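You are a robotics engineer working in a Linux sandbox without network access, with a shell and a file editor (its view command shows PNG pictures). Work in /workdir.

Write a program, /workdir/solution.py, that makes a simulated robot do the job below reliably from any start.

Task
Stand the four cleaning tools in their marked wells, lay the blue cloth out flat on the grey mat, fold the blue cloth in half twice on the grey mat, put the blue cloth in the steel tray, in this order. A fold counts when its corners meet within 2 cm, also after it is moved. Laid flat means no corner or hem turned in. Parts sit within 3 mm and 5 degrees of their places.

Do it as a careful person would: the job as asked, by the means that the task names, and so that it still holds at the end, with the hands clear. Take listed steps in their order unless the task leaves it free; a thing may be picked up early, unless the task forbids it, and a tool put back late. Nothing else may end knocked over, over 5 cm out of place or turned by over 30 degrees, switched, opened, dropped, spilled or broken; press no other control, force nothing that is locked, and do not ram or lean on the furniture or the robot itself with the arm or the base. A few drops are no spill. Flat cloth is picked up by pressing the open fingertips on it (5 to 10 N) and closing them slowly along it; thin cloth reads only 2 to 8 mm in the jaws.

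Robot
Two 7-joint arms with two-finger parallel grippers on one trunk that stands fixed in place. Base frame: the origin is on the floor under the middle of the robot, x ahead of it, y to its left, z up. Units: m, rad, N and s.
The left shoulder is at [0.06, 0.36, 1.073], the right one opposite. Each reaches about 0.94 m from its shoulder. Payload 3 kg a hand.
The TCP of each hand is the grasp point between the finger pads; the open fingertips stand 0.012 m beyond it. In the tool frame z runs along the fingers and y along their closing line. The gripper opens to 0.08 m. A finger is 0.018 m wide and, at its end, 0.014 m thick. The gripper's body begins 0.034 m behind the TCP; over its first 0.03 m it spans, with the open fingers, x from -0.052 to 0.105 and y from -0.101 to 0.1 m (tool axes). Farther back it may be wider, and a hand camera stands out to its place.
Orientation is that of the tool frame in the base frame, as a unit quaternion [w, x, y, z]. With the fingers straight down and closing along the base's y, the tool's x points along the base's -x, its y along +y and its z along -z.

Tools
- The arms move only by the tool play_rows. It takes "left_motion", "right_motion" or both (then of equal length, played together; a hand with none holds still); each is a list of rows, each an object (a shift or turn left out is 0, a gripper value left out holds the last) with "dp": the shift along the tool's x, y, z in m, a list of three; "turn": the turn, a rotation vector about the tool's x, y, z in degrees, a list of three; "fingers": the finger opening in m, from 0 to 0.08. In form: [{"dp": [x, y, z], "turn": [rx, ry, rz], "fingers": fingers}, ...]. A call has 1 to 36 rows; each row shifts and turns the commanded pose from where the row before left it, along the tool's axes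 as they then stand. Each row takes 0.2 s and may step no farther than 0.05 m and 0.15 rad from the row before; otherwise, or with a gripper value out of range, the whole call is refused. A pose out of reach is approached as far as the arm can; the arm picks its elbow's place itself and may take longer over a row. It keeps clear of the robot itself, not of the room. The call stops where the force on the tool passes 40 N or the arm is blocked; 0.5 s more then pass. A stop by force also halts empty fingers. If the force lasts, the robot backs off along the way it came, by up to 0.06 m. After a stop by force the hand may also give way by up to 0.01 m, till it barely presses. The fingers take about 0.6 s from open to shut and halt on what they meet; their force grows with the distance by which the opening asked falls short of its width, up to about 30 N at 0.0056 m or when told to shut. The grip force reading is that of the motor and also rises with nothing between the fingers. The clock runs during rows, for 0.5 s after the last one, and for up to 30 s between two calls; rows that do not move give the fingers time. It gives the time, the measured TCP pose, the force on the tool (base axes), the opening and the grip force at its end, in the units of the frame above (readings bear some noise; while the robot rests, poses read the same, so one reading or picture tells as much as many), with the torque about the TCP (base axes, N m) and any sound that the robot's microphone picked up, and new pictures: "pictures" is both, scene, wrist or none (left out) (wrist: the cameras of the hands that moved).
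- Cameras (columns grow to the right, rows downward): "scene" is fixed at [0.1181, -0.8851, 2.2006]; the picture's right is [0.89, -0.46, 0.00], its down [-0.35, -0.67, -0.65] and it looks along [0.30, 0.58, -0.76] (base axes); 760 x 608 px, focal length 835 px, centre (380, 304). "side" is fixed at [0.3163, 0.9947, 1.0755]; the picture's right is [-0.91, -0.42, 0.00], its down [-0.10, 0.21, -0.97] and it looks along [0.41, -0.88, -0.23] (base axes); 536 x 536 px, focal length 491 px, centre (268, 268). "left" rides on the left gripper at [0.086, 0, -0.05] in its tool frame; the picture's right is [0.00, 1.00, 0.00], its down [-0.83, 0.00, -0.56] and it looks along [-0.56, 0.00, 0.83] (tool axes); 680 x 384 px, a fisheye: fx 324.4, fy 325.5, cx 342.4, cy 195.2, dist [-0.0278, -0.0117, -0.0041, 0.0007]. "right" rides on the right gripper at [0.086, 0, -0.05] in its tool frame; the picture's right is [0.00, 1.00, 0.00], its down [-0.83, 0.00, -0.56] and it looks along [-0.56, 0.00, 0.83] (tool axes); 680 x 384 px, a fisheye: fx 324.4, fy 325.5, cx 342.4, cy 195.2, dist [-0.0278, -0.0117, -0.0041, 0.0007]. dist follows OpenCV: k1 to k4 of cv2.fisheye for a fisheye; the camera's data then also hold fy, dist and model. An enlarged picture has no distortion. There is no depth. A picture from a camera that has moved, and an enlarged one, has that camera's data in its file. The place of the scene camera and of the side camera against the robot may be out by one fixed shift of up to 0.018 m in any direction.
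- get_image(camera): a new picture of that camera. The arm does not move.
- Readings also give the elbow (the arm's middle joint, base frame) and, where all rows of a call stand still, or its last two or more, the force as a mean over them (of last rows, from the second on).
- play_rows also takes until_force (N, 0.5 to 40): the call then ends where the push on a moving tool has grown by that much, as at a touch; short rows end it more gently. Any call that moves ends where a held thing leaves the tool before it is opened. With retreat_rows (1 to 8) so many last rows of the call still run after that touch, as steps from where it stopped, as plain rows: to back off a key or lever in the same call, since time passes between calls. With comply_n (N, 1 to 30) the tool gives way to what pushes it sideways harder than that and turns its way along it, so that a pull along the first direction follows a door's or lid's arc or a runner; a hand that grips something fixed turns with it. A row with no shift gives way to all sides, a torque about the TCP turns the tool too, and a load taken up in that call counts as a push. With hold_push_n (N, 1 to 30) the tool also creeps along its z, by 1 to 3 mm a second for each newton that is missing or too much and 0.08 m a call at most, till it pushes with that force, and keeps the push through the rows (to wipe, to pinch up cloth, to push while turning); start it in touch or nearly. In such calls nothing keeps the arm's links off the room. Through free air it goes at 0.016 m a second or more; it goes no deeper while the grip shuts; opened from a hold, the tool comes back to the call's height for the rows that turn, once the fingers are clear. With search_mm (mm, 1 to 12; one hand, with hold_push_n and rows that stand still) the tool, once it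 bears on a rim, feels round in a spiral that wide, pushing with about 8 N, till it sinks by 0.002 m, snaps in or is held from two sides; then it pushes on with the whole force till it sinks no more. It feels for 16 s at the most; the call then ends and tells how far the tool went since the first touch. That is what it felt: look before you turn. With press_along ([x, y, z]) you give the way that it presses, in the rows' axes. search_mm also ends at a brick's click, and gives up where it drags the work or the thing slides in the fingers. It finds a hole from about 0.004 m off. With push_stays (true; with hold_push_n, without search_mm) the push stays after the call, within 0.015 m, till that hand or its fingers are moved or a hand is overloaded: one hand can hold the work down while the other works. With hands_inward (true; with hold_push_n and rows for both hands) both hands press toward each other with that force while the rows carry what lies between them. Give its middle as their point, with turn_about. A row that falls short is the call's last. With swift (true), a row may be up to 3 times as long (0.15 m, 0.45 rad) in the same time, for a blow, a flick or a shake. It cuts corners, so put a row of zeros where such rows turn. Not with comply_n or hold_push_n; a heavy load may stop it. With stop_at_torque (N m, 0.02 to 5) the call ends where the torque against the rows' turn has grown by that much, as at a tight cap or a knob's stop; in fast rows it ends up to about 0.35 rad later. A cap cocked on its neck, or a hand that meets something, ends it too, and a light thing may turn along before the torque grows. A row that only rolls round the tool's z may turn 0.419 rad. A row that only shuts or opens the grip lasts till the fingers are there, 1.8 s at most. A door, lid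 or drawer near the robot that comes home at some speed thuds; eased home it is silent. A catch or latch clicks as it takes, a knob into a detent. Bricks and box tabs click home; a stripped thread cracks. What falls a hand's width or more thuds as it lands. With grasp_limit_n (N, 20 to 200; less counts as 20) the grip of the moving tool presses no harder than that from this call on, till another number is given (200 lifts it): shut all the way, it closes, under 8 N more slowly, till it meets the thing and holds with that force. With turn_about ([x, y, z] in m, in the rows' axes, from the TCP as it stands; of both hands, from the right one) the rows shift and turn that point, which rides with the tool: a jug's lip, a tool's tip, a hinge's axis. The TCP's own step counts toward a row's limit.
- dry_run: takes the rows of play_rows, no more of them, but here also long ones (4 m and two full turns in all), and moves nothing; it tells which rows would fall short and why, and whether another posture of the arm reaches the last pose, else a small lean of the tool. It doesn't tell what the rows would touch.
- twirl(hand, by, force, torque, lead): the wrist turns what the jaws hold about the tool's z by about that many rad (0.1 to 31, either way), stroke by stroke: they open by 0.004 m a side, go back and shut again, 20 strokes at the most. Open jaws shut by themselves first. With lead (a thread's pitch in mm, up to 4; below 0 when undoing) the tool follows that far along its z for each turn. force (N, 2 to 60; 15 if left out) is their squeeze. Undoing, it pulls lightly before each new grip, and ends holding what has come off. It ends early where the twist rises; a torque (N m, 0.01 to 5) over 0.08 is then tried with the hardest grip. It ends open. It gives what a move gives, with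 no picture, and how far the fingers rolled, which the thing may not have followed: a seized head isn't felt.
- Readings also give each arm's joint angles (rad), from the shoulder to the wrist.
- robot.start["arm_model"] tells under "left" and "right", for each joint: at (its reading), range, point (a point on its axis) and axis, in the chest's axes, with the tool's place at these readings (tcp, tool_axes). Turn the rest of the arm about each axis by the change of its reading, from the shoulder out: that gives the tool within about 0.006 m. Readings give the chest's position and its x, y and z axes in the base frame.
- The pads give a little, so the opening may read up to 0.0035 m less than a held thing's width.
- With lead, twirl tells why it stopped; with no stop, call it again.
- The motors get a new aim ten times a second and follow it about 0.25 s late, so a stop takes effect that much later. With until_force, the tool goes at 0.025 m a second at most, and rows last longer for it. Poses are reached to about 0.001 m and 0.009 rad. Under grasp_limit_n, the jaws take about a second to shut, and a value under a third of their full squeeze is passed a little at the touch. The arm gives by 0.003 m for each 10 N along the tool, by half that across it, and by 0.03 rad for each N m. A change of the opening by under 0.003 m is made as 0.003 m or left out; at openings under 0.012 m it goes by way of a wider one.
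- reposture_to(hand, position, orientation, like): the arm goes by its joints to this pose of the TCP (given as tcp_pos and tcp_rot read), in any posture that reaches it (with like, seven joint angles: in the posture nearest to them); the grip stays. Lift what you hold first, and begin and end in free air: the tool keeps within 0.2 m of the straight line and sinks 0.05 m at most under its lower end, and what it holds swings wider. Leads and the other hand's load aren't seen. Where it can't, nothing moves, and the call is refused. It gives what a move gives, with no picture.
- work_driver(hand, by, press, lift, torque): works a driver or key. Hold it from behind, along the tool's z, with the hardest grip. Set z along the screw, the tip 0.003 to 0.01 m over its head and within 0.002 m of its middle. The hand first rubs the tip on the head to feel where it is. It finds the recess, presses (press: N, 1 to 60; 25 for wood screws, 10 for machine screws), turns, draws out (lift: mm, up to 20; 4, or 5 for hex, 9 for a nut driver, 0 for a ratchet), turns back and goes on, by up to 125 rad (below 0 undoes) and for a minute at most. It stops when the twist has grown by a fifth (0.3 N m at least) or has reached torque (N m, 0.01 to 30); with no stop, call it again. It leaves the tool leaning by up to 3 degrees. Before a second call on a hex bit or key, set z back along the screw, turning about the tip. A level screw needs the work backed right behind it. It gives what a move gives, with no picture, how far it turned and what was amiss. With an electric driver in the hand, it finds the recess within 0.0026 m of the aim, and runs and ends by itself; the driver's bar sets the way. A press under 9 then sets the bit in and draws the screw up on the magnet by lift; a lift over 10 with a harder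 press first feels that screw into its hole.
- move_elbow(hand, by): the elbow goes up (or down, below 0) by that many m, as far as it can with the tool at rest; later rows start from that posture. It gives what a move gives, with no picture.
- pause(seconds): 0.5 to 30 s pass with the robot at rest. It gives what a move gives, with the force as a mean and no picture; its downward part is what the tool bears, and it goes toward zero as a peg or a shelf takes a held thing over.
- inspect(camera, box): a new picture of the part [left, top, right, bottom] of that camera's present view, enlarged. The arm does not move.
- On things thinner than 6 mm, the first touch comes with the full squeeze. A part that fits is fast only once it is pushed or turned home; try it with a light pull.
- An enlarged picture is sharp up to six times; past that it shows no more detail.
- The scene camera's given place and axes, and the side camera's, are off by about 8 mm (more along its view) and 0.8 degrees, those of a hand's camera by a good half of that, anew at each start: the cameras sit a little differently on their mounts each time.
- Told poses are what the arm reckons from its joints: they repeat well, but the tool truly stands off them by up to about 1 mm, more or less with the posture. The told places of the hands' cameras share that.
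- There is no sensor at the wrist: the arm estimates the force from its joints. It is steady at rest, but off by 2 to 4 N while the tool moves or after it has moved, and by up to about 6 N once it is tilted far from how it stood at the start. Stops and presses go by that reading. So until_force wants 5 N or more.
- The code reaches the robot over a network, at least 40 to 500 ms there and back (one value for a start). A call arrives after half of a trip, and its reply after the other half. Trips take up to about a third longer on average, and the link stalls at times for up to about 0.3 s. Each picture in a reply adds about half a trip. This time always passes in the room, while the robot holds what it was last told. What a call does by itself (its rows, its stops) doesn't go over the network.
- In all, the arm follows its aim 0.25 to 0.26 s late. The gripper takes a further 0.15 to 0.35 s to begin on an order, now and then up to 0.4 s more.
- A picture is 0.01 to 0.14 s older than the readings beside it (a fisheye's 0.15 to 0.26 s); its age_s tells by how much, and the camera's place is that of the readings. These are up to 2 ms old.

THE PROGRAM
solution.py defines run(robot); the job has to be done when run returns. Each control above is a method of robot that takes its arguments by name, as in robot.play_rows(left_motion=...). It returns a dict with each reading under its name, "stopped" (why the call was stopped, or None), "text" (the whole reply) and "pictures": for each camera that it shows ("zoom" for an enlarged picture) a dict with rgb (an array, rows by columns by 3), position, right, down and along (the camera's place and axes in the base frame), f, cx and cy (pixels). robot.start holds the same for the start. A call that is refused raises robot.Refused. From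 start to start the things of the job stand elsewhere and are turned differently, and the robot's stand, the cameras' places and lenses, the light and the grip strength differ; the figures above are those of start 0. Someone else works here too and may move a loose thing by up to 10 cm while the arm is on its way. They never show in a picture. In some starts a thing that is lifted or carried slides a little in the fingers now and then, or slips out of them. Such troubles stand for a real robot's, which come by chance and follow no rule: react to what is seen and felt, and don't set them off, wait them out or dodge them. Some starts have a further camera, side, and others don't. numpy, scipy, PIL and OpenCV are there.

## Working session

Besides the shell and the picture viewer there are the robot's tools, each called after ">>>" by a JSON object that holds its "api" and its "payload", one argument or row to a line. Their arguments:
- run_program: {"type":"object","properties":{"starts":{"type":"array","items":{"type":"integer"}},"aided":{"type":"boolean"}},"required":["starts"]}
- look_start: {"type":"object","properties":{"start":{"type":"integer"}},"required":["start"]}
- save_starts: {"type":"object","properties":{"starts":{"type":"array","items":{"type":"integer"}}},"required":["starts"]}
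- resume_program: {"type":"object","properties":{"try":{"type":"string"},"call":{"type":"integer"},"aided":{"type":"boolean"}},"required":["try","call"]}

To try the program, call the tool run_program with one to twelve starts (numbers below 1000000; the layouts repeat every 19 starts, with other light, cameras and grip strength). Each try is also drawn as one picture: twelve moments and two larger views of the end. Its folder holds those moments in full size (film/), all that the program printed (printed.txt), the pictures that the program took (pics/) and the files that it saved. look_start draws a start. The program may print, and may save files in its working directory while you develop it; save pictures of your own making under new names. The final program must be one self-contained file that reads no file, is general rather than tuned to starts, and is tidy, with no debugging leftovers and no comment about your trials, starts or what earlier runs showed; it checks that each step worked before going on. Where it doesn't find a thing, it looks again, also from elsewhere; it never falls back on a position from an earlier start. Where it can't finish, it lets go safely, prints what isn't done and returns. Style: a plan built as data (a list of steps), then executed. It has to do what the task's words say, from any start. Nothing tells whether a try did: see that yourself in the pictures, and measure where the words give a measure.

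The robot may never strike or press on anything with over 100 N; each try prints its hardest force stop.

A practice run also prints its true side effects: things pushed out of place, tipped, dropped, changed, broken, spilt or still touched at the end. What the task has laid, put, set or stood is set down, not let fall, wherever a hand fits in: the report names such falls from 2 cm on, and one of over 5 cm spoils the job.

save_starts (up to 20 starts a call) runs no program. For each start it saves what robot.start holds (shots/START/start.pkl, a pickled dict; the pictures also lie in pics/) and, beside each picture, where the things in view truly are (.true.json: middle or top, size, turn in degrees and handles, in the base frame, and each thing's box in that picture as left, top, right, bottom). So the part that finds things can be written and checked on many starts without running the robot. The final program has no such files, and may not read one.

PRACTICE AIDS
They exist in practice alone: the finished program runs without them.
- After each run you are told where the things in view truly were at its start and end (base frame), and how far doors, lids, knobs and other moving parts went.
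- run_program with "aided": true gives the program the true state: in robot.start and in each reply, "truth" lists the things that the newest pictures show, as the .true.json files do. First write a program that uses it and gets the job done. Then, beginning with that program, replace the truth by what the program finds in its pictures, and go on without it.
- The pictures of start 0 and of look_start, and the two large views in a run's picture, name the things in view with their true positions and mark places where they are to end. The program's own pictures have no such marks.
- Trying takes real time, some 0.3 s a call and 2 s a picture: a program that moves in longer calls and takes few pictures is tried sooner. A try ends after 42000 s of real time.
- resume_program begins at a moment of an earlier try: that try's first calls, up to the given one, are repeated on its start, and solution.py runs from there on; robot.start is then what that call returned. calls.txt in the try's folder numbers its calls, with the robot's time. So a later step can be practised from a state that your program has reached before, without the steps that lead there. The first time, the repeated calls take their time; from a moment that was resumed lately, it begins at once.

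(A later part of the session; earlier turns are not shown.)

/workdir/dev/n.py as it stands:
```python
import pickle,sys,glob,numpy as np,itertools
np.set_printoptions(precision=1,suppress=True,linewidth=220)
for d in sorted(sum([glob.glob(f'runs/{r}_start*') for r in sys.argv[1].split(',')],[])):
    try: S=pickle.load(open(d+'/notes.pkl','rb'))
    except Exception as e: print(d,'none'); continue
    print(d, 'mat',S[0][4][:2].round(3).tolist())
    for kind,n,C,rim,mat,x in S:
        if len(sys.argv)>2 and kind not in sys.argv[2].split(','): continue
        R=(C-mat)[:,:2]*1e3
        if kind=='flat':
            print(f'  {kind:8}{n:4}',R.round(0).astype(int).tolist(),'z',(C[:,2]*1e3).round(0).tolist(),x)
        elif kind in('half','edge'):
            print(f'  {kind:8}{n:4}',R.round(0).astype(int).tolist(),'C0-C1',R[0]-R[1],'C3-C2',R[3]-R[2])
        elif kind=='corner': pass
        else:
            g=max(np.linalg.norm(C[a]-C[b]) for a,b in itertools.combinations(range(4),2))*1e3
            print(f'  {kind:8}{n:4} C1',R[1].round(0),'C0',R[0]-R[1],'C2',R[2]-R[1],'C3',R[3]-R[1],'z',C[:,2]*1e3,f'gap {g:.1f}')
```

>>> {"api": "run_program", "payload": {
  "starts": [49,68,125,57,58,59,60,61,62,63,64,65],
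  "aided": true
}}

```text
start 49: the program ran to its end; ended at 440 s after 200 calls; force stops 0; side effects: none; picture: runs/053_start49/film.png
truly, at the start (base frame, m): dust blower middle [0.499, 0.408, 0.797], turned 115.0 degrees; dropper bottle middle [0.567, 0.418, 0.785], turned 75.0 degrees; swab tube middle [0.844, 0.401, 0.789], turned -60.0 degrees; lens brush middle [0.719, 0.486, 0.791], turned -106.0 degrees; blue cloth middle [0.551, -0.213, 0.746], its own corners [[0.476, -0.318, 0.741], [0.627, -0.367, 0.741], [0.552, -0.127, 0.746], [0.489, -0.054, 0.743]], 51% lying open; grey mat top [0.668, 0.115, 0.742], turned -90.0 degrees; steel tray top [0.813, -0.21, 0.744], turned -90.0 degrees; steel tray middle [0.813, -0.21, 0.752], turned -90.0 degrees
truly, at the end (base frame, m): dust blower middle [0.775, 0.346, 0.803], turned 115.0 degrees; dropper bottle middle [0.702, 0.345, 0.791], turned -120.0 degrees; swab tube middle [0.633, 0.346, 0.795], turned -59.0 degrees; lens brush middle [0.572, 0.345, 0.797], turned -106.0 degrees; blue cloth middle [0.811, -0.21, 0.75], its own corners [[0.749, -0.143, 0.745], [0.753, -0.146, 0.746], [0.747, -0.14, 0.747], [0.751, -0.158, 0.755]], 27% lying open; grey mat top [0.668, 0.115, 0.742], turned -90.0 degrees; steel tray top [0.813, -0.21, 0.744], turned -90.0 degrees; thumb nut middle [0.668, 0.648, 0.746], turned 90.0 degrees; steel tray middle [0.813, -0.21, 0.752], turned -90.0 degrees; thumb nut middle [0.738, 0.648, 0.746], turned 90.0 degrees
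The job is done.
END gap 20.1

start 68: the program ran to its end; ended at 483 s after 216 calls; force stops 0; side effects: none; picture: runs/053_start68/film.png
truly, at the start (base frame, m): dust blower middle [0.499, 0.408, 0.797], turned 115.0 degrees; dropper bottle middle [0.567, 0.418, 0.785], turned 75.0 degrees; swab tube middle [0.844, 0.401, 0.789], turned -60.0 degrees; lens brush middle [0.719, 0.486, 0.791], turned -106.0 degrees; blue cloth middle [0.551, -0.213, 0.746], its own corners [[0.476, -0.318, 0.741], [0.627, -0.367, 0.741], [0.552, -0.127, 0.746], [0.489, -0.054, 0.743]], 51% lying open; grey mat top [0.668, 0.115, 0.742], turned -90.0 degrees; steel tray top [0.813, -0.21, 0.744], turned -90.0 degrees; steel tray middle [0.813, -0.21, 0.752], turned -90.0 degrees; thumb nut middle [0.668, 0.648, 0.746], turned 90.0 degrees
truly, at the end (base frame, m): dust blower middle [0.775, 0.345, 0.803], turned 108.0 degrees; dropper bottle middle [0.701, 0.345, 0.791], turned -120.0 degrees; swab tube middle [0.635, 0.345, 0.795], turned -60.0 degrees; lens brush middle [0.571, 0.345, 0.798], turned -104.0 degrees; blue cloth middle [0.814, -0.215, 0.752], its own corners [[0.74, -0.156, 0.745], [0.744, -0.161, 0.746], [0.745, -0.146, 0.745], [0.746, -0.172, 0.752]], 25% lying open; grey mat top [0.668, 0.115, 0.742], turned -90.0 degrees; steel tray top [0.813, -0.21, 0.744], turned -90.0 degrees; thumb nut middle [0.668, 0.648, 0.746], turned 90.0 degrees; steel tray middle [0.813, -0.21, 0.752], turned -90.0 degrees; thumb nut middle [0.738, 0.648, 0.746], turned 90.0 degrees
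The job is done.
END gap 26.9

start 125: the program ran to its end; ended at 388 s after 196 calls; force stops 0; side effects: none; picture: runs/053_start125/film.png
truly, at the start (base frame, m): dust blower middle [0.499, 0.408, 0.797], turned 115.0 degrees; dropper bottle middle [0.567, 0.418, 0.785], turned 75.0 degrees; swab tube middle [0.844, 0.401, 0.789], turned -60.0 degrees; lens brush middle [0.719, 0.486, 0.791], turned -106.0 degrees; blue cloth middle [0.551, -0.213, 0.746], its own corners [[0.476, -0.318, 0.741], [0.627, -0.367, 0.741], [0.552, -0.127, 0.746], [0.489, -0.054, 0.743]], 51% lying open; grey mat top [0.668, 0.115, 0.742], turned -90.0 degrees; steel tray top [0.813, -0.21, 0.744], turned -90.0 degrees; steel tray middle [0.813, -0.21, 0.752], turned -90.0 degrees
truly, at the end (base frame, m): dust blower middle [0.776, 0.346, 0.803], turned 115.0 degrees; dropper bottle middle [0.702, 0.345, 0.791], turned -120.0 degrees; swab tube middle [0.633, 0.346, 0.795], turned -61.0 degrees; lens brush middle [0.571, 0.345, 0.797], turned -106.0 degrees; blue cloth middle [0.816, -0.215, 0.75], its own corners [[0.753, -0.151, 0.745], [0.757, -0.154, 0.746], [0.749, -0.146, 0.745], [0.75, -0.155, 0.748]], 25% lying open; grey mat top [0.668, 0.115, 0.742], turned -90.0 degrees; steel tray top [0.813, -0.21, 0.744], turned -90.0 degrees; thumb nut middle [0.668, 0.648, 0.746], turned 90.0 degrees; steel tray middle [0.813, -0.21, 0.752], turned -90.0 degrees; thumb nut middle [0.738, 0.648, 0.746], turned 90.0 degrees
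The job is done.
END gap 11.4

start 57: the program ran to its end; ended at 402 s after 209 calls; force stops 0; side effects: none; picture: runs/053_start57/film.png
truly, at the start (base frame, m): dust blower middle [0.562, 0.526, 0.797], turned 94.0 degrees; dropper bottle middle [0.863, 0.533, 0.785], turned 16.0 degrees; swab tube middle [0.635, 0.5, 0.789], turned -106.0 degrees; lens brush middle [0.76, 0.489, 0.791], turned -67.0 degrees; blue cloth middle [0.635, -0.203, 0.746], its own corners [[0.568, -0.313, 0.741], [0.723, -0.351, 0.741], [0.626, -0.121, 0.749], [0.561, -0.05, 0.741]], 51% lying open; grey mat top [0.718, 0.165, 0.742], turned -90.0 degrees; steel tray top [0.863, -0.16, 0.744], turned -90.0 degrees; steel tray middle [0.863, -0.16, 0.752], turned -90.0 degrees
truly, at the end (base frame, m): dust blower middle [0.826, 0.396, 0.803], turned 93.0 degrees; dropper bottle middle [0.751, 0.395, 0.791], turned 151.0 degrees; swab tube middle [0.684, 0.395, 0.795], turned -106.0 degrees; lens brush middle [0.622, 0.395, 0.798], turned 29.0 degrees; blue cloth middle [0.702, 0.014, 0.746], its own corners [[0.681, -0.087, 0.743], [0.708, -0.092, 0.741], [0.696, -0.087, 0.746], [0.817, 0.036, 0.743]], 35% lying open; grey mat top [0.718, 0.165, 0.742], turned -90.0 degrees; steel tray top [0.863, -0.16, 0.744], turned -90.0 degrees; steel tray middle [0.863, -0.16, 0.752], turned -90.0 degrees; leaflet middle [1.055, 0.297, 0.873], turned -89.0 degrees
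Trouble: stopped in row 12 (left hand): the held thing left the tool; the commanded pose is now the measured one
Trouble: the corners of the second fold do not meet
Trouble: the corners of the first fold do not meet
Trouble: the cloth is not all on the mat
Trouble: a pose is out of reach
Trouble: a pose is out of reach
Trouble: a pose is out of reach
Not done: lay the cloth out flat on the mat
Not done: fold the cloth in half
Not done: fold the cloth in half again
Not done: press the corners together
Not done: slide the cloth to the bench's edge
Not done: put the cloth in the tray
Not done: settle the folded cloth in the tray
Not done: take the hands away
END gap 183.4

start 58: the program ran to its end; ended at 392 s after 197 calls; force stops 0; side effects: none; picture: runs/053_start58/film.png
truly, at the start (base frame, m): dust blower middle [0.792, 0.562, 0.797], turned 124.0 degrees; dropper bottle middle [0.695, 0.59, 0.785], turned -121.0 degrees; swab tube middle [0.73, 0.542, 0.789], turned -91.0 degrees; lens brush middle [0.694, 0.522, 0.791], turned -84.0 degrees; blue cloth middle [0.565, -0.153, 0.746], its own corners [[0.492, -0.26, 0.741], [0.644, -0.306, 0.741], [0.561, -0.072, 0.749], [0.501, 0.004, 0.741]], 51% lying open; grey mat top [0.668, 0.215, 0.742], turned -90.0 degrees; steel tray top [0.813, -0.11, 0.744], turned -90.0 degrees; steel tray middle [0.813, -0.11, 0.752], turned -90.0 degrees
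truly, at the end (base frame, m): dust blower middle [0.776, 0.445, 0.803], turned 124.0 degrees; dropper bottle middle [0.702, 0.445, 0.791], turned -121.0 degrees; swab tube middle [0.634, 0.445, 0.795], turned -77.0 degrees; lens brush middle [0.572, 0.445, 0.798], turned 6.0 degrees; blue cloth middle [0.809, -0.116, 0.751], its own corners [[0.748, -0.052, 0.745], [0.751, -0.054, 0.746], [0.749, -0.043, 0.746], [0.75, -0.054, 0.748]], 25% lying open; grey mat top [0.668, 0.215, 0.742], turned -90.0 degrees; steel tray top [0.813, -0.11, 0.744], turned -90.0 degrees; thumb nut middle [0.668, 0.748, 0.746], turned 90.0 degrees; steel tray middle [0.813, -0.11, 0.752], turned -90.0 degrees; thumb nut middle [0.738, 0.748, 0.746], turned 90.0 degrees
The job is done.
END gap 11.2

start 59: the program ran to its end; ended at 394 s after 196 calls; force stops 0; side effects: none; picture: runs/053_start59/film.png
truly, at the start (base frame, m): dust blower middle [0.591, 0.404, 0.797], turned 59.0 degrees; dropper bottle middle [0.826, 0.402, 0.785], turned -64.0 degrees; swab tube middle [0.75, 0.364, 0.789], turned -91.0 degrees; lens brush middle [0.689, 0.413, 0.791], turned -91.0 degrees; blue cloth middle [0.591, -0.299, 0.746], its own corners [[0.503, -0.394, 0.741], [0.647, -0.462, 0.741], [0.598, -0.218, 0.75], [0.55, -0.134, 0.741]], 50% lying open; grey mat top [0.718, 0.065, 0.742], turned -90.0 degrees; steel tray top [0.863, -0.26, 0.744], turned -90.0 degrees
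truly, at the end (base frame, m): dust blower middle [0.825, 0.296, 0.803], turned 59.0 degrees; dropper bottle middle [0.752, 0.296, 0.791], turned -33.0 degrees; swab tube middle [0.684, 0.295, 0.795], turned -76.0 degrees; lens brush middle [0.622, 0.295, 0.797], turned -33.0 degrees; blue cloth middle [0.862, -0.26, 0.751], its own corners [[0.804, -0.192, 0.745], [0.802, -0.194, 0.745], [0.798, -0.19, 0.746], [0.798, -0.204, 0.748]], 25% lying open; grey mat top [0.718, 0.065, 0.742], turned -90.0 degrees; steel tray top [0.863, -0.26, 0.744], turned -90.0 degrees; thumb nut middle [0.718, 0.598, 0.746], turned 90.0 degrees; steel tray middle [0.863, -0.26, 0.752], turned -90.0 degrees; thumb nut middle [0.788, 0.598, 0.746], turned 90.0 degrees
The job is done.
END gap 14.1

start 60: the program ran to its end; ended at 449 s after 194 calls; force stops 0; side effects: none; picture: runs/053_start60/film.png
truly, at the start (base frame, m): dust blower middle [0.575, 0.518, 0.797], turned 129.0 degrees; dropper bottle middle [0.842, 0.517, 0.785], turned 152.0 degrees; swab tube middle [0.763, 0.512, 0.789], turned -84.0 degrees; lens brush middle [0.635, 0.493, 0.791], turned -96.0 degrees; blue cloth middle [0.601, -0.191, 0.746], its own corners [[0.514, -0.286, 0.741], [0.659, -0.353, 0.741], [0.609, -0.109, 0.749], [0.559, -0.026, 0.741]], 51% lying open; grey mat top [0.718, 0.165, 0.742], turned -90.0 degrees; steel tray top [0.863, -0.16, 0.744], turned -90.0 degrees
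truly, at the end (base frame, m): dust blower middle [0.825, 0.395, 0.803], turned 129.0 degrees; dropper bottle middle [0.752, 0.394, 0.791], turned 152.0 degrees; swab tube middle [0.684, 0.395, 0.795], turned -83.0 degrees; lens brush middle [0.622, 0.394, 0.798], turned -66.0 degrees; blue cloth middle [0.861, -0.162, 0.75], its own corners [[0.8, -0.094, 0.745], [0.803, -0.097, 0.746], [0.797, -0.091, 0.747], [0.797, -0.105, 0.748]], 26% lying open; grey mat top [0.718, 0.165, 0.742], turned -90.0 degrees; steel tray top [0.863, -0.16, 0.744], turned -90.0 degrees; thumb nut middle [0.718, 0.698, 0.746], turned 90.0 degrees; steel tray middle [0.863, -0.16, 0.752], turned -90.0 degrees; thumb nut middle [0.788, 0.698, 0.746], turned 90.0 degrees
The job is done.
END gap 14.0

start 61: the program ran to its end; ended at 460 s after 196 calls; force stops 0; side effects: none; picture: runs/053_start61/film.png
truly, at the start (base frame, m): dust blower middle [0.569, 0.405, 0.797], turned 84.0 degrees; dropper bottle middle [0.563, 0.329, 0.785], turned 33.0 degrees; swab tube middle [0.782, 0.366, 0.789], turned -86.0 degrees; lens brush middle [0.655, 0.413, 0.791], turned -71.0 degrees; blue cloth middle [0.621, -0.3, 0.746], its own corners [[0.561, -0.414, 0.741], [0.718, -0.443, 0.741], [0.607, -0.22, 0.749], [0.539, -0.152, 0.741]], 51% lying open; grey mat top [0.718, 0.065, 0.742], turned -90.0 degrees; steel tray top [0.863, -0.26, 0.744], turned -90.0 degrees
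truly, at the end (base frame, m): dust blower middle [0.825, 0.295, 0.803], turned 84.0 degrees; dropper bottle middle [0.752, 0.295, 0.791], turned 34.0 degrees; swab tube middle [0.684, 0.295, 0.795], turned -86.0 degrees; lens brush middle [0.622, 0.295, 0.798], turned -38.0 degrees; blue cloth middle [0.863, -0.261, 0.752], its own corners [[0.801, -0.195, 0.745], [0.803, -0.196, 0.746], [0.796, -0.193, 0.747], [0.798, -0.206, 0.748]], 25% lying open; grey mat top [0.718, 0.065, 0.742], turned -90.0 degrees; steel tray top [0.863, -0.26, 0.744], turned -90.0 degrees; thumb nut middle [0.718, 0.598, 0.746], turned 90.0 degrees; steel tray middle [0.863, -0.26, 0.752], turned -90.0 degrees; thumb nut middle [0.788, 0.598, 0.746], turned 90.0 degrees
The job is done.
END gap 13.2

start 62: the program ran to its end; ended at 446 s after 207 calls; force stops 0; side effects: none; picture: runs/053_start62/film.png
truly, at the start (base frame, m): dust blower middle [0.397, 0.436, 0.797], turned -87.0 degrees; dropper bottle middle [0.774, 0.473, 0.785], turned 68.0 degrees; swab tube middle [0.562, 0.49, 0.789], turned -58.0 degrees; lens brush middle [0.464, 0.42, 0.791], turned -97.0 degrees; blue cloth middle [0.434, -0.216, 0.746], its own corners [[0.363, -0.328, 0.741], [0.521, -0.365, 0.741], [0.426, -0.135, 0.749], [0.362, -0.062, 0.741]], 51% lying open; grey mat top [0.568, 0.115, 0.742], turned -90.0 degrees; steel tray top [0.713, -0.21, 0.744], turned -90.0 degrees; steel tray middle [0.713, -0.21, 0.752], turned -90.0 degrees; thumb nut middle [0.568, 0.648, 0.746], turned 90.0 degrees; thumb nut middle [0.638, 0.648, 0.746], turned 90.0 degrees
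truly, at the end (base frame, m): dust blower middle [0.675, 0.345, 0.803], turned -87.0 degrees; dropper bottle middle [0.601, 0.345, 0.791], turned 68.0 degrees; swab tube middle [0.534, 0.345, 0.795], turned -57.0 degrees; lens brush middle [0.472, 0.345, 0.798], turned -82.0 degrees; blue cloth middle [0.714, -0.209, 0.75], its own corners [[0.648, -0.145, 0.745], [0.651, -0.146, 0.746], [0.648, -0.14, 0.747], [0.648, -0.156, 0.748]], 26% lying open; grey mat top [0.568, 0.115, 0.742], turned -90.0 degrees; steel tray top [0.713, -0.21, 0.744], turned -90.0 degrees; thumb nut middle [0.568, 0.648, 0.746], turned 90.0 degrees; steel tray middle [0.713, -0.21, 0.752], turned -90.0 degrees; thumb nut middle [0.638, 0.648, 0.746], turned 90.0 degrees
The job is done.
END gap 16.0

start 63: the program ran to its end; ended at 434 s after 208 calls; force stops 0; side effects: none; picture: runs/053_start63/film.png
truly, at the start (base frame, m): dust blower middle [0.578, 0.46, 0.797], turned 70.0 degrees; dropper bottle middle [0.649, 0.495, 0.785], turned -121.0 degrees; swab tube middle [0.854, 0.47, 0.789], turned -86.0 degrees; lens brush middle [0.752, 0.453, 0.791], turned -117.0 degrees; blue cloth middle [0.628, -0.226, 0.746], its own corners [[0.56, -0.337, 0.741], [0.715, -0.374, 0.741], [0.619, -0.145, 0.749], [0.555, -0.073, 0.741]], 52% lying open; grey mat top [0.768, 0.115, 0.742], turned -90.0 degrees; steel tray top [0.913, -0.21, 0.744], turned -90.0 degrees
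truly, at the end (base frame, m): dust blower middle [0.875, 0.346, 0.803], turned 74.0 degrees; dropper bottle middle [0.803, 0.345, 0.791], turned -61.0 degrees; swab tube middle [0.733, 0.346, 0.795], turned -45.0 degrees; lens brush middle [0.672, 0.345, 0.798], turned -57.0 degrees; blue cloth middle [0.886, -0.209, 0.747], its own corners [[0.824, -0.14, 0.746], [0.828, -0.141, 0.746], [0.826, -0.141, 0.747], [0.827, -0.151, 0.749]], 26% lying open; grey mat top [0.768, 0.115, 0.742], turned -90.0 degrees; steel tray top [0.913, -0.21, 0.744], turned -90.0 degrees; thumb nut middle [0.768, 0.648, 0.746], turned 90.0 degrees; steel tray middle [0.913, -0.21, 0.752], turned -90.0 degrees; thumb nut middle [0.838, 0.648, 0.746], turned 90.0 degrees
Trouble: stopped in row 3 (left hand): the held thing left the tool; the commanded pose is now the measured one
The job is done.
END gap 11.8

start 64: the program ran to its end; ended at 397 s after 201 calls; force stops 0; side effects: none; picture: runs/053_start64/film.png
truly, at the start (base frame, m): dust blower middle [0.524, 0.376, 0.797], turned -86.0 degrees; dropper bottle middle [0.614, 0.436, 0.785], turned 36.0 degrees; swab tube middle [0.744, 0.397, 0.789], turned -72.0 degrees; lens brush middle [0.681, 0.404, 0.791], turned -58.0 degrees; blue cloth middle [0.537, -0.288, 0.746], its own corners [[0.483, -0.406, 0.741], [0.641, -0.425, 0.741], [0.52, -0.208, 0.749], [0.447, -0.144, 0.741]], 51% lying open; grey mat top [0.618, 0.065, 0.742], turned -90.0 degrees; steel tray top [0.763, -0.26, 0.744], turned -90.0 degrees; thumb nut middle [0.618, 0.598, 0.746], turned 90.0 degrees; cooling plate middle [0.643, 0.697, 0.745], turned -90.0 degrees; steel tray middle [0.763, -0.26, 0.752], turned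 -90.0 degrees
truly, at the end (base frame, m): dust blower middle [0.725, 0.295, 0.803], turned -83.0 degrees; dropper bottle middle [0.652, 0.295, 0.791], turned 125.0 degrees; swab tube middle [0.585, 0.295, 0.795], turned -72.0 degrees; lens brush middle [0.522, 0.295, 0.797], turned 2.0 degrees; blue cloth middle [0.761, -0.265, 0.747], its own corners [[0.702, -0.199, 0.745], [0.706, -0.203, 0.746], [0.698, -0.19, 0.745], [0.7, -0.2, 0.747]], 27% lying open; grey mat top [0.618, 0.065, 0.742], turned -90.0 degrees; steel tray top [0.763, -0.26, 0.744], turned -90.0 degrees; thumb nut middle [0.618, 0.598, 0.746], turned 90.0 degrees; steel tray middle [0.763, -0.26, 0.752], turned -90.0 degrees; thumb nut middle [0.688, 0.598, 0.746], turned 90.0 degrees
The job is done.
END gap 15.3

start 65: the program ran to its end; ended at 426 s after 188 calls; force stops 0; side effects: none; picture: runs/053_start65/film.png
truly, at the start (base frame, m): dust blower middle [0.487, 0.431, 0.797], turned 128.0 degrees; dropper bottle middle [0.734, 0.406, 0.785], turned 42.0 degrees; swab tube middle [0.601, 0.434, 0.789], turned -103.0 degrees; lens brush middle [0.631, 0.381, 0.791], turned -92.0 degrees; blue cloth middle [0.497, -0.282, 0.746], its own corners [[0.449, -0.404, 0.741], [0.609, -0.414, 0.741], [0.475, -0.204, 0.749], [0.398, -0.144, 0.741]], 51% lying open; grey mat top [0.618, 0.065, 0.742], turned -90.0 degrees; steel tray top [0.763, -0.26, 0.744], turned -90.0 degrees; steel tray middle [0.763, -0.26, 0.752], turned -90.0 degrees; thumb nut middle [0.618, 0.598, 0.746], turned 90.0 degrees
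truly, at the end (base frame, m): dust blower middle [0.725, 0.295, 0.803], turned 128.0 degrees; dropper bottle middle [0.652, 0.295, 0.791], turned 28.0 degrees; swab tube middle [0.584, 0.296, 0.795], turned -103.0 degrees; lens brush middle [0.522, 0.295, 0.798], turned -6.0 degrees; blue cloth middle [0.755, -0.257, 0.749], its own corners [[0.695, -0.185, 0.745], [0.697, -0.188, 0.746], [0.695, -0.189, 0.747], [0.695, -0.2, 0.748]], 26% lying open; grey mat top [0.618, 0.065, 0.742], turned -90.0 degrees; steel tray top [0.763, -0.26, 0.744], turned -90.0 degrees; thumb nut middle [0.618, 0.598, 0.746], turned 90.0 degrees; steel tray middle [0.763, -0.26, 0.752], turned -90.0 degrees; thumb nut middle [0.688, 0.598, 0.746], turned 90.0 degrees
The job is done.
END gap 15.3
```

```bash
cd /workdir; python3 dev/n.py 053; cat dev/l.sh; grep -n "=====\|STOP\|PRINT\|pinched\|TROUBLE" runs/053_start57/log.txt | cut -c1-200
```

```text
runs/053_start125 mat [0.668, 0.115]
  flat     138 [[-152, -162], [116, -160], [118, 113], [-154, 111]] z [3.0, 3.0, 3.0, 3.0] [True, 0.958]
  half     148 [[-27, -166], [-29, -163], [-27, 111], [-29, 111]] C0-C1 [ 2. -3.] C3-C2 [-2.  0.]
  packet   162 C1 [ -28. -162.] C0 [ 3. -2.] C2 [  7. -12.] C3 [ 5. -6.] z [3. 4. 4. 8.] gap 13.9
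  packet   171 C1 [ -26. -161.] C0 [ 3. -3.] C2 [  7. -13.] C3 [ 7. -6.] z [3. 4. 3. 5.] gap 14.8
  packet   181 C1 [ -95. -557.] C0 [-1. -3.] C2 [ -7. -11.] C3 [-2. -9.] z [-3. -2. -7.  0.] gap 14.0
  packet   185 C1 [ -95. -557.] C0 [-1. -3.] C2 [ -7. -11.] C3 [-2. -9.] z [-3. -2. -7.  0.] gap 14.0
  packet   195 C1 [  89. -269.] C0 [-4.  3.] C2 [-8.  8.] C3 [-7. -1.] z [5. 6. 5. 8.] gap 11.4
runs/053_start49 mat [0.669, 0.115]
  flat     138 [[-151, -162], [116, -158], [115, 115], [-156, 106]] z [3.0, 3.0, 3.0, 7.0] [True, 0.959]
  half     148 [[-30, -166], [-30, -166], [-26, 110], [-31, 107]] C0-C1 [0. 0.] C3-C2 [-5. -3.]
  packet   164 C1 [ -29. -166.] C0 [0. 0.] C2 [ 5. -7.] C3 [1. 8.] z [ 3.  4.  5. 15.] gap 18.5
  packet   175 C1 [ -28. -165.] C0 [1. 0.] C2 [ 6. -7.] C3 [2. 7.] z [ 3.  4.  5. 13.] gap 16.6
  packet   185 C1 [-103. -561.] C0 [ 0. -1.] C2 [-3. -8.] C3 [6. 1.] z [-4. -2. -3.  9.] gap 17.5
  packet   189 C1 [-103. -561.] C0 [ 0. -1.] C2 [-3. -8.] C3 [6. 1.] z [-4. -2. -3.  9.] gap 17.5
  packet   199 C1 [  84. -261.] C0 [-4.  3.] C2 [-6.  6.] C3 [ -2. -12.] z [ 5.  6.  7. 15.] gap 20.1
runs/053_start57 mat [0.718, 0.166]
  flat     150 [[-151, -163], [115, -164], [116, 110], [-154, 107]] z [3.0, 3.0, 3.0, 3.0] [True, 0.956]
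  half     160 [[-76, -192], [-50, -180], [-23, 94], [-30, 79]] C0-C1 [-26. -12.] C3-C2 [ -7. -15.]
  packet   176 C1 [ -49. -178.] C0 [-26. -12.] C2 [-13.  -2.] C3 [ 39. 157.] z [6. 3. 9. 3.] gap 181.1
  half     178 [[-75, -190], [-49, -178], [-62, -180], [-10, -21]] C0-C1 [-26. -12.] C3-C2 [ 52. 159.]
  flat     180 [[-75, -190], [-49, -178], [-62, -180], [-10, -21]] z [6.0, 3.0, 9.0, 3.0] [False, 0.317]
runs/053_start58 mat [0.669, 0.215]
  flat     132 [[-151, -161], [115, -164], [118, 111], [-152, 108]] z [3.0, 3.0, 3.0, 3.0] [True, 0.949]
  half     144 [[-32, -168], [-31, -169], [-25, 108], [-29, 106]] C0-C1 [-1.  1.] C3-C2 [-4. -2.]
  packet   160 C1 [ -30. -168.] C0 [0. 1.] C2 [  2. -11.] C3 [-4. -4.] z [3. 4. 3. 9.] gap 12.2
  packet   172 C1 [ -29. -167.] C0 [0. 1.] C2 [  2. -12.] C3 [-2. -4.] z [3. 4. 3. 6.] gap 13.2
  packet   182 C1 [ -95. -559.] C0 [1. 0.] C2 [-8. -8.] C3 [-4. -2.] z [-3. -2. -5.  0.] gap 12.2
  packet   186 C1 [ -95. -559.] C0 [1. 0.] C2 [-8. -8.] C3 [-4. -2.] z [-3. -2. -5.  0.] gap 12.2
  packet   196 C1 [  82. -269.] C0 [-3.  2.] C2 [-2. 11.] C3 [-1.  0.] z [5. 6. 6. 8.] gap 11.2
runs/053_start59 mat [0.718, 0.066]
  flat     134 [[-147, -162], [119, -158], [114, 117], [-155, 107]] z [3.0, 3.0, 3.0, 3.0] [True, 0.955]
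  half     144 [[-29, -167], [-28, -169], [-22, 107], [-27, 107]] C0-C1 [-1.  2.] C3-C2 [-5.  0.]
  packet   160 C1 [ -28. -169.] C0 [0. 2.] C2 [ 5. -4.] C3 [0. 5.] z [ 3.  4.  5. 12.] gap 12.4
  packet   171 C1 [ -26. -169.] C0 [-1.  3.] C2 [ 4. -4.] C3 [2. 5.] z [3. 4. 4. 6.] gap 9.4
  packet   181 C1 [-104. -566.] C0 [2. 2.] C2 [-1. -6.] C3 [5. 0.] z [-4. -4. -4.  1.] gap 9.8
  packet   185 C1 [-104. -566.] C0 [2. 2.] C2 [-1. -6.] C3 [5. 0.] z [-4. -4. -4.  1.] gap 9.8
  packet   195 C1 [  84. -260.] C0 [2. 2.] C2 [-4.  4.] C3 [ -4. -10.] z [5. 5. 6. 8.] gap 14.1
runs/053_start60 mat [0.717, 0.165]
  flat     131 [[-150, -163], [116, -161], [115, 115], [-155, 108]] z [3.0, 3.0, 3.0, 3.0] [True, 0.949]
  half     142 [[-29, -167], [-29, -167], [-25, 110], [-30, 108]] C0-C1 [0. 0.] C3-C2 [-5. -2.]
  packet   158 C1 [ -29. -167.] C0 [1. 1.] C2 [ 6. -8.] C3 [-1.  2.] z [ 3.  4.  5. 10.] gap 13.2
  packet   169 C1 [ -27. -166.] C0 [0. 1.] C2 [ 5. -8.] C3 [1. 2.] z [3. 4. 5. 7.] gap 11.0
  packet   179 C1 [-102. -562.] C0 [1. 0.] C2 [-4. -8.] C3 [2. 0.] z [-3. -3. -4.  2.] gap 11.7
  packet   183 C1 [-102. -562.] C0 [1. 0.] C2 [-4. -8.] C3 [2. 0.] z [-3. -3. -4.  2.] gap 11.7
  packet   193 C1 [  86. -262.] C0 [-3.  3.] C2 [-6.  6.] C3 [-6. -8.] z [5. 6. 7. 8.] gap 14.0
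runs/053_start61 mat [0.717, 0.065]
  flat     133 [[-151, -161], [116, -160], [114, 115], [-155, 109]] z [3.0, 3.0, 3.0, 3.0] [True, 0.952]
  half     143 [[-31, -164], [-31, -166], [-25, 110], [-30, 110]] C0-C1 [0. 2.] C3-C2 [-5.  0.]
  packet   159 C1 [ -30. -167.] C0 [0. 2.] C2 [ 6. -6.] C3 [0. 2.] z [ 3.  4.  6. 10.] gap 10.8
  packet   171 C1 [ -29. -167.] C0 [-1.  2.] C2 [ 6. -6.] C3 [2. 3.] z [3. 4. 6. 7.] gap 11.0
  packet   181 C1 [-102. -561.] C0 [2. 2.] C2 [-2. -8.] C3 [3. 0.] z [-2. -1. -2.  3.] gap 10.8
  packet   185 C1 [-102. -561.] C0 [2. 2.] C2 [-2. -8.] C3 [3. 0.] z [-2. -1. -2.  3.] gap 10.8
  packet   195 C1 [  86. -261.] C0 [-2.  1.] C2 [-7.  3.] C3 [ -5. -10.] z [5. 6. 7. 8.] gap 13.2
runs/053_start62 mat [0.567, 0.116]
  flat     147 [[-149, -162], [119, -157], [115, 118], [-156, 111]] z [3.0, 3.0, 3.0, 3.0] [True, 0.96]
  half     159 [[-30, -167], [-29, -165], [-24, 110], [-29, 110]] C0-C1 [-1. -2.] C3-C2 [-5.  0.]
  packet   173 C1 [ -29. -166.] C0 [1. 0.] C2 [ 5. -6.] C3 [1. 3.] z [3. 4. 4. 9.] gap 11.0
  packet   182 C1 [ -29. -166.] C0 [ 1. -1.] C2 [ 5. -6.] C3 [3. 3.] z [3. 4. 4. 6.] gap 9.4
  packet   192 C1 [-102. -564.] C0 [ 0. -1.] C2 [-3. -8.] C3 [ 3. -1.] z [-5. -4. -4.  0.] gap 10.0
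  packet   196 C1 [-102. -564.] C0 [ 0. -1.] C2 [-3. -8.] C3 [ 3. -1.] z [-5. -4. -4.  0.] gap 10.0
  packet   206 C1 [  84. -262.] C0 [-3.  1.] C2 [-3.  6.] C3 [ -3. -10.] z [5. 6. 7. 8.] gap 16.0
runs/053_start63 mat [0.767, 0.114]
  flat     149 [[-150, -162], [117, -160], [115, 114], [-154, 109]] z [3.0, 3.0, 3.0, 3.0] [True, 0.953]
  half     159 [[-30, -166], [-29, -165], [-22, 108], [-27, 110]] C0-C1 [-1. -1.] C3-C2 [-5.  2.]
  packet   174 C1 [ -29. -166.] C0 [1. 0.] C2 [ 1. -2.] C3 [-3.  3.] z [3. 4. 4. 9.] gap 8.1
  packet   183 C1 [ -27. -166.] C0 [0. 0.] C2 [ 0. -2.] C3 [-1.  3.] z [3. 4. 4. 6.] gap 5.5
  packet   193 C1 [-104. -565.] C0 [ 1. -1.] C2 [-2. -3.] C3 [3. 1.] z [-10.  -9.  -8.  -3.] gap 8.1
  packet   197 C1 [-104. -565.] C0 [ 1. -1.] C2 [-2. -3.] C3 [3. 1.] z [-10.  -9.  -8.  -3.] gap 8.1
  packet   207 C1 [  61. -255.] C0 [-4.  1.] C2 [-2.  0.] C3 [ -1. -10.] z [6. 6. 7. 9.] gap 11.8
runs/053_start64 mat [0.617, 0.065]
  flat     138 [[-151, -163], [116, -159], [113, 117], [-157, 108]] z [3.0, 3.0, 3.0, 3.0] [True, 0.956]
  half     149 [[-29, -167], [-31, -167], [-23, 109], [-28, 109]] C0-C1 [2. 0.] C3-C2 [-5.  0.]
  packet   165 C1 [ -30. -167.] C0 [2. 0.] C2 [  5. -13.] C3 [ 0. -6.] z [3. 4. 3. 8.] gap 14.0
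  packet   176 C1 [ -30. -167.] C0 [2. 1.] C2 [  6. -13.] C3 [ 3. -5.] z [3. 3. 2. 5.] gap 14.6
  packet   186 C1 [ -96. -558.] C0 [ 1. -1.] C2 [ -8. -11.] C3 [-4. -6.] z [-3. -2. -7. -1.] gap 14.5
  packet   190 C1 [ -96. -558.] C0 [ 1. -1.] C2 [ -8. -11.] C3 [-4. -6.] z [-3. -2. -7. -1.] gap 14.5
  packet   200 C1 [  89. -268.] C0 [-4.  4.] C2 [-8. 13.] C3 [-6.  3.] z [5. 6. 5. 7.] gap 15.3
runs/053_start65 mat [0.618, 0.065]
  flat     130 [[-150, -162], [116, -162], [117, 114], [-152, 109]] z [3.0, 3.0, 3.0, 3.0] [True, 0.952]
  half     140 [[-27, -168], [-28, -167], [-24, 109], [-29, 109]] C0-C1 [ 1. -1.] C3-C2 [-5.  0.]
  packet   154 C1 [ -27. -168.] C0 [1. 0.] C2 [ 0. -1.] C3 [-4.  5.] z [3. 4. 5. 9.] gap 9.3
  packet   163 C1 [ -27. -168.] C0 [1. 0.] C2 [ 0. -1.] C3 [-1.  5.] z [3. 4. 5. 6.] gap 6.2
  packet   173 C1 [-104. -567.] C0 [ 0. -1.] C2 [-1. -1.] C3 [3. 3.] z [-8. -7. -7. -2.] gap 7.8
  packet   177 C1 [-104. -567.] C0 [ 0. -1.] C2 [-1. -1.] C3 [3. 3.] z [-8. -7. -7. -2.] gap 7.8
  packet   187 C1 [  79. -253.] C0 [-2.  3.] C2 [-2. -1.] C3 [ -2. -12.] z [5. 6. 7. 8.] gap 15.3
runs/053_start68 mat [0.668, 0.115]
  flat     154 [[-150, -162], [117, -155], [114, 118], [-159, 98]] z [3.0, 3.0, 3.0, 8.0] [True, 0.96]
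  half     164 [[-29, -168], [-30, -166], [-26, 108], [-29, 96]] C0-C1 [ 1. -2.] C3-C2 [ -3. -12.]
  packet   180 C1 [ -31. -161.] C0 [ 3. -4.] C2 [ -1. -19.] C3 [-2. 12.] z [ 4.  5.  3. 21.] gap 35.9
  packet   191 C1 [ -30. -161.] C0 [ 2. -3.] C2 [ -2. -19.] C3 [ 0. 10.] z [ 3.  4.  3. 16.] gap 31.8
  packet   201 C1 [ -86. -559.] C0 [-1. -4.] C2 [-16.  -9.] C3 [8. 5.] z [-2.  0. -4. 14.] gap 33.1
  packet   205 C1 [ -86. -559.] C0 [-1. -4.] C2 [-16.  -9.] C3 [8. 5.] z [-2.  0. -4. 14.] gap 33.1
  packet   215 C1 [  76. -276.] C0 [-4.  5.] C2 [ 1. 15.] C3 [  2. -11.] z [ 5.  6.  5. 12.] gap 26.9
#!/bin/bash
# l.sh RUN_startS [pattern]
grep -v '^\[.*\] plan\|find_well\|^  File\|^    \|^Traceback' runs/$1/log.txt | grep -E "${2:-.}" | sed 's/ 0\./ ./g; s/-0\./-./g; s/\[0\./[./g; s/  */ /g' | cut -c1-${3:-260}
1:[0 0s] ===== find the mat and the wells
2:[14 26s] ===== stand the four tools in their wells
3:[63 109s]    STOP stopped in row 12 (left hand): the held thing left the tool; the commanded pose is now the measured one
4:[63 112s] PRINT Trouble: stopped in row 12 (left hand): the held thing left the tool; the commanded pose is now the measured one
5:[65 114s] ===== stand the four tools in their wells
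6:[106 184s] ===== set the right camera by the mat
7:[116 202s] ===== lay the cloth out flat on the mat
12:[133 244s]    pinched [(0.0018, np.float64(0.0122)), (0.0018, np.float64(0.0135))]
16:[150 277s] ===== fold the cloth in half
17:[154 290s]    pinched [(0.002, np.float64(0.0146)), (0.002, np.float64(0.0156))]
20:[160 306s] ===== fold the cloth in half again
21:[164 316s]    pinched [(0.0022, np.float64(0.015))]
26:[176 336s] PRINT Trouble: the corners of the second fold do not meet
29:[178 340s] PRINT Trouble: the corners of the first fold do not meet
32:[180 344s] PRINT Trouble: the cloth is not all on the mat
33:[180 344s] ===== lay the cloth out flat on the mat
37:[187 358s] PRINT Trouble: a pose is out of reach
38:[188 360s] ===== lay the cloth out flat on the mat
42:[195 375s] PRINT Trouble: a pose is out of reach
43:[196 376s] ===== lay the cloth out flat on the mat
50:[208 401s] PRINT Trouble: a pose is out of reach
51:[209 402s] PRINT Not done: lay the cloth out flat on the mat
52:[209 402s] PRINT Not done: fold the cloth in half
53:[209 402s] PRINT Not done: fold the cloth in half again
54:[209 402s] PRINT Not done: press the corners together
55:[209 402s] PRINT Not done: slide the cloth to the bench's edge
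56:[209 402s] PRINT Not done: put the cloth in the tray
57:[209 402s] PRINT Not done: settle the folded cloth in the tray
58:[209 402s] PRINT Not done: take the hands away
59:[209 402s] PRINT END gap 183.4
```

View /workdir/runs/053_start57/film.png

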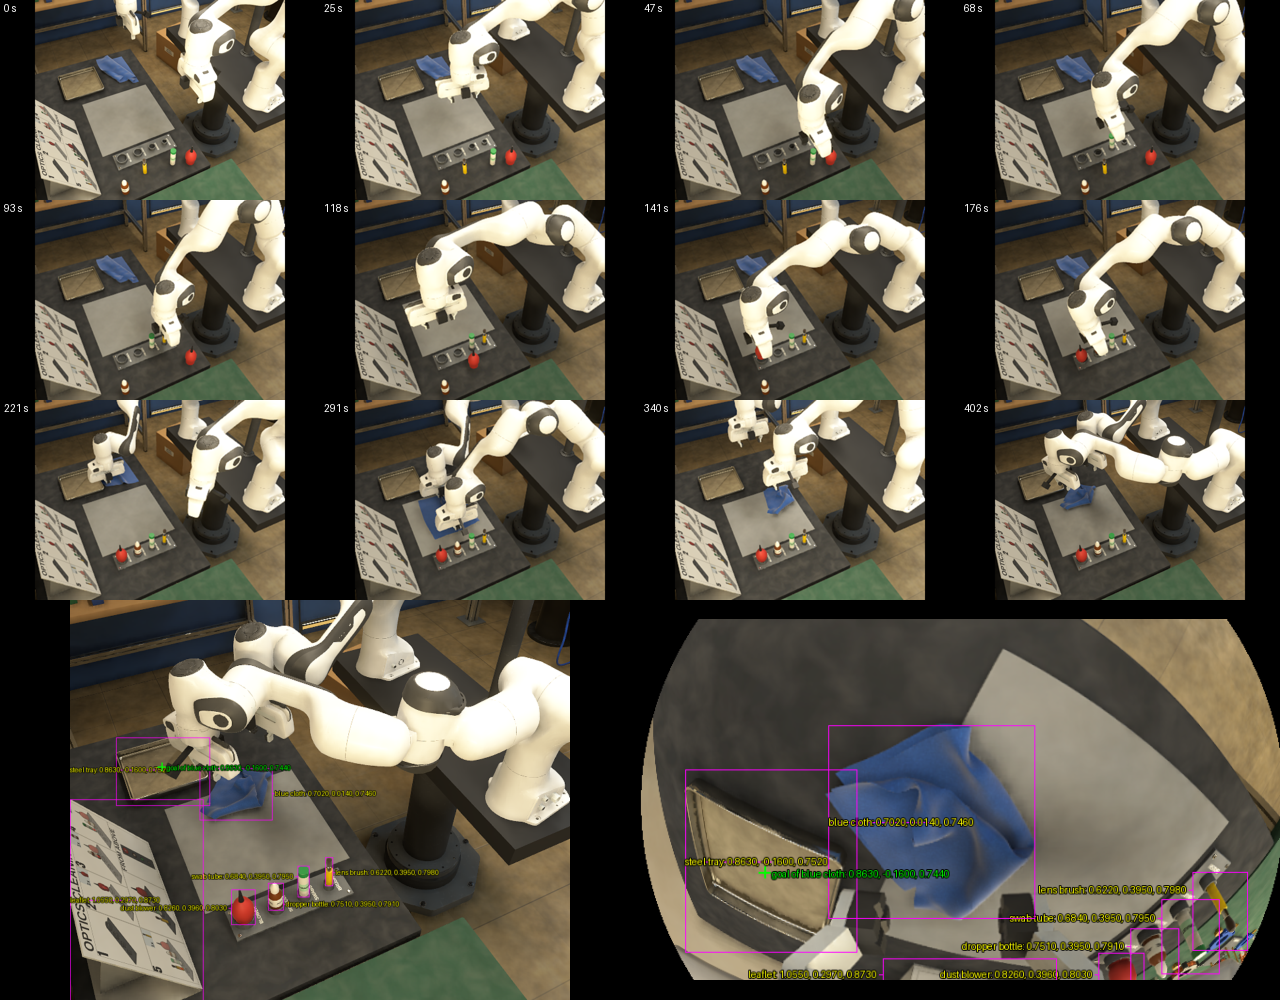

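```bash
cd /workdir; sed -n 12,60p runs/053_start57/log.txt | cut -c1-330; sed -n '150,178p' runs/053_start57/calls.txt | cut -c1-260; ls runs/053_start57 runs/053_start57/film; ls runs/053_start57/pics | tail -40
```

```text
[133 244s]    pinched [(0.0018, np.float64(0.0122)), (0.0018, np.float64(0.0135))]
[142 265s] find_cloth (V142, V142) O(mid [0.7027 0.1419] turn -0.7 size [274.9, 273.6] area 0.950 whole True) | true corners to rim [-3.3, -2.4, -0.6, -3.1] sides [262.0, 274.0, 265.0, 269.0] diag [378.4, 378.3] z [3.0, 3.0, 3.0, 3.0]
[150 277s] find_cloth (V150, V150) O(mid [0.7024 0.1412] turn 0.0 size [275.2, 275.2] area 0.956 whole True) | true corners to rim [-2.2, -2.4, -0.4, -0.8] sides [266.0, 274.0, 270.0, 270.0] diag [381.9, 381.8] z [3.0, 3.0, 3.0, 3.0]
[150 277s] NOTE (flat, True, 0.9560) | true [[567.0, 3.0, 3.0], [833.0, 2.0, 3.0], [834.0, 276.0, 3.0], [564.0, 273.0, 3.0]]
[150 277s] ===== fold the cloth in half
[154 290s]    pinched [(0.002, np.float64(0.0146)), (0.002, np.float64(0.0156))]
[160 306s] find_cloth (V160, V160) O(mid [0.6154 0.1237] turn -5.8 size [149.1, 291.3] area 0.516 whole True) | true corners to rim [-1.9, -0.4, -0.6, 6.6] sides [28.7, 275.3, 16.6, 274.9] diag [290.9, 259.8] z [5.0, 3.0, 3.0, 3.0]
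[160 306s] NOTE (half) | true [[642.0, -26.0, 5.0], [668.0, -14.0, 3.0], [695.0, 260.0, 3.0], [688.0, 245.0, 3.0]]
[160 306s] ===== fold the cloth in half again
[164 316s]    pinched [(0.0022, np.float64(0.015))]
[166 319s] find_cloth (V166) O(mid [0.6048 0.0142] turn 0.0 size [148.0, 74.4] area 0.112 whole False) | true corners to rim [-1.8, -1.1, -105.6, -195.6] sides [28.8, 188.7, 121.0, 273.5] diag [199.9, 259.3] z [6.0, 3.0, 87.0, 7.0]
[174 334s] find_cloth (V174) O(mid [0.6162 0.0911] turn -13.1 size [152.3, 214.2] area 0.323 whole False) | true corners to rim [0.6, -0.2, 1.2, -1.4] sides [28.8, 14.5, 167.4, 181.1] diag [16.7, 161.8] z [6.0, 3.0, 9.0, 3.0]
[176 336s] find_cloth (V174, V176) O(mid [0.616  0.0901] turn -13.1 size [152.0, 212.1] area 0.320 whole True) | true corners to rim [0.6, 0.4, 1.7, -1.4] sides [28.8, 14.5, 167.4, 181.1] diag [16.7, 161.8] z [6.0, 3.0, 9.0, 3.0]
[176 336s] NOTE (packet) | true [[643.0, -24.0, 6.0], [669.0, -12.0, 3.0], [656.0, -14.0, 9.0], [708.0, 145.0, 3.0]]
[176 336s] PRINT Trouble: the corners of the second fold do not meet
[178 340s] find_cloth (V178, V178) O(mid [0.6153 0.0877] turn -13.7 size [152.1, 204.8] area 0.310 whole True) | true corners to rim [-2.0, -0.9, -5.9, -0.6] sides [28.8, 14.5, 167.4, 181.1] diag [16.7, 161.8] z [6.0, 3.0, 9.0, 3.0]
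[178 340s] NOTE (half) | true [[643.0, -24.0, 6.0], [669.0, -12.0, 3.0], [656.0, -14.0, 9.0], [708.0, 145.0, 3.0]]
[178 340s] PRINT Trouble: the corners of the first fold do not meet
[180 344s] find_cloth (V180, V180) O(mid [0.6125 0.0866] turn -13.3 size [156.5, 203.0] area 0.317 whole True) | true corners to rim [-0.7, -0.4, -1.6, -1.6] sides [28.8, 14.5, 167.4, 181.1] diag [16.7, 161.8] z [6.0, 3.0, 9.0, 3.0]
[180 344s] NOTE (flat, False, 0.3170) | true [[643.0, -24.0, 6.0], [669.0, -12.0, 3.0], [656.0, -14.0, 9.0], [708.0, 145.0, 3.0]]
[180 344s] PRINT Trouble: the cloth is not all on the mat
[180 344s] ===== lay the cloth out flat on the mat
[183 350s] find_cloth (V183) O(mid [0.6162 0.0926] turn -12.4 size [149.0, 216.6] area 0.330 whole True) | true corners to rim [-0.8, -1.1, -3.6, -4.6] sides [28.8, 14.5, 167.4, 181.1] diag [16.7, 161.8] z [6.0, 3.0, 9.0, 3.0]
[183 350s]    hem [[29.4, -44.4, 3.0], [109.1, -35.6, 6.0]]
[187 356s]    TEXT right hand out of reach, approached as far as the arm can: row 7 (row 7: the arm is stretched; short by 0.009 m and 0.0 rad)
[187 358s] PRINT Trouble: a pose is out of reach
[188 360s] ===== lay the cloth out flat on the mat
[191 365s] find_cloth (V191) O(mid [0.6164 0.0921] turn -12.3 size [148.5, 216.7] area 0.329 whole True) | true corners to rim [-0.8, -1.1, -2.8, -4.6] sides [28.8, 14.5, 167.4, 181.1] diag [16.7, 161.8] z [6.0, 3.0, 9.0, 3.0]
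[191 365s]    hem [[31.0, -44.6, 3.0], [109.1, -35.8, 6.0]]
[195 373s]    TEXT right hand out of reach, approached as far as the arm can: row 7 (row 7: the arm is stretched; short by 0.007 m and 0.0 rad)
[195 375s] PRINT Trouble: a pose is out of reach
[196 376s] ===== lay the cloth out flat on the mat
[199 381s] find_cloth (V199) O(mid [0.6677 0.0764] turn -30.3 size [149.8, 217.3] area 0.340 whole True) | true corners to rim [-0.2, -1.1, -2.7, -5.8] sides [26.1, 16.1, 172.4, 184.0] diag [16.6, 168.7] z [3.0, 1.0, 11.0, 3.0]
[199 381s]    hem [[20.4, -50.7, 3.0], [91.2, -71.8, 3.0]]
[207 397s] find_cloth (V207, V207) O(mid [0.7061 0.0242] turn -39.9 size [152.6, 204.6] area 0.318 whole True) | true corners to rim [-0.6, -1.6, -1.4, -1.1] sides [27.5, 13.9, 172.6, 183.4] diag [15.3, 168.1] z [3.0, 1.0, 6.0, 3.0]
[207 397s]    hem [[24.4, -49.0, 3.0], [80.8, -82.6, 3.0]]
[208 397s]    TEXT left hand out of reach, approached as far as the arm can: row 3 (row 3: the arm would meet the other arm; short by 0.011 m and 0.017 rad)
[208 397s]    TEXT right hand out of reach, approached as far as the arm can: row 3 (row 3: the arm would meet the other arm; short by 0.013 m and 0.017 rad)
[208 401s] PRINT Trouble: a pose is out of reach
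[209 402s] PRINT Not done: lay the cloth out flat on the mat
[209 402s] PRINT Not done: fold the cloth in half
[209 402s] PRINT Not done: fold the cloth in half again
[209 402s] PRINT Not done: press the corners together
[209 402s] PRINT Not done: slide the cloth to the bench's edge
[209 402s] PRINT Not done: put the cloth in the tray
[209 402s] PRINT Not done: settle the folded cloth in the tray
[209 402s] PRINT Not done: take the hands away
[209 402s] PRINT END gap 183.4
150 277.1 s play_rows
151 278.6 s play_rows
152 280.2 s play_rows
153 281.6 s play_rows
154 290.5 s play_rows
155 292.9 s play_rows
156 298.3 s play_rows
157 299.8 s play_rows
158 302.4 s play_rows
159 304.7 s play_rows
160 306.2 s play_rows
161 309.6 s play_rows
162 311.1 s play_rows
163 312.5 s play_rows
164 315.6 s play_rows
165 318.2 s play_rows
166 319.0 s play_rows
167 320.8 s play_rows
168 323.0 s play_rows
169 324.1 s play_rows
170 326.7 s play_rows
171 327.9 s play_rows
172 330.6 s play_rows
173 332.8 s play_rows
174 333.6 s play_rows
175 334.9 s play_rows
176 335.6 s play_rows
177 339.3 s play_rows
178 340.0 s play_rows
runs/053_start57:
calls.txt
film
film.png
log.txt
notes.pkl
pics
printed.txt
solution.py
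views.pkl

runs/053_start57/film:
00_0s.png
01_25s.png
02_47s.png
03_68s.png
04_93s.png
05_118s.png
06_141s.png
07_176s.png
08_221s.png
09_291s.png
10_340s.png
11_402s.png
158_left.json
158_left.png
158_right.json
158_right.png
174_left.json
174_left.png
174_right.json
174_right.png
183_left.json
183_left.png
183_right.json
183_right.png
194_left.json
194_left.png
194_right.json
194_right.png
201_right.json
201_right.png
210_right.json
210_right.png
212_right.json
212_right.png
214_left.json
214_left.png
214_right.json
214_right.png
217_left.json
217_left.png
217_right.json
217_right.png
220_right.json
220_right.png
229_right.json
229_right.png
238_right.json
238_right.png
246_left.json
246_left.png
246_right.json
246_right.png
```

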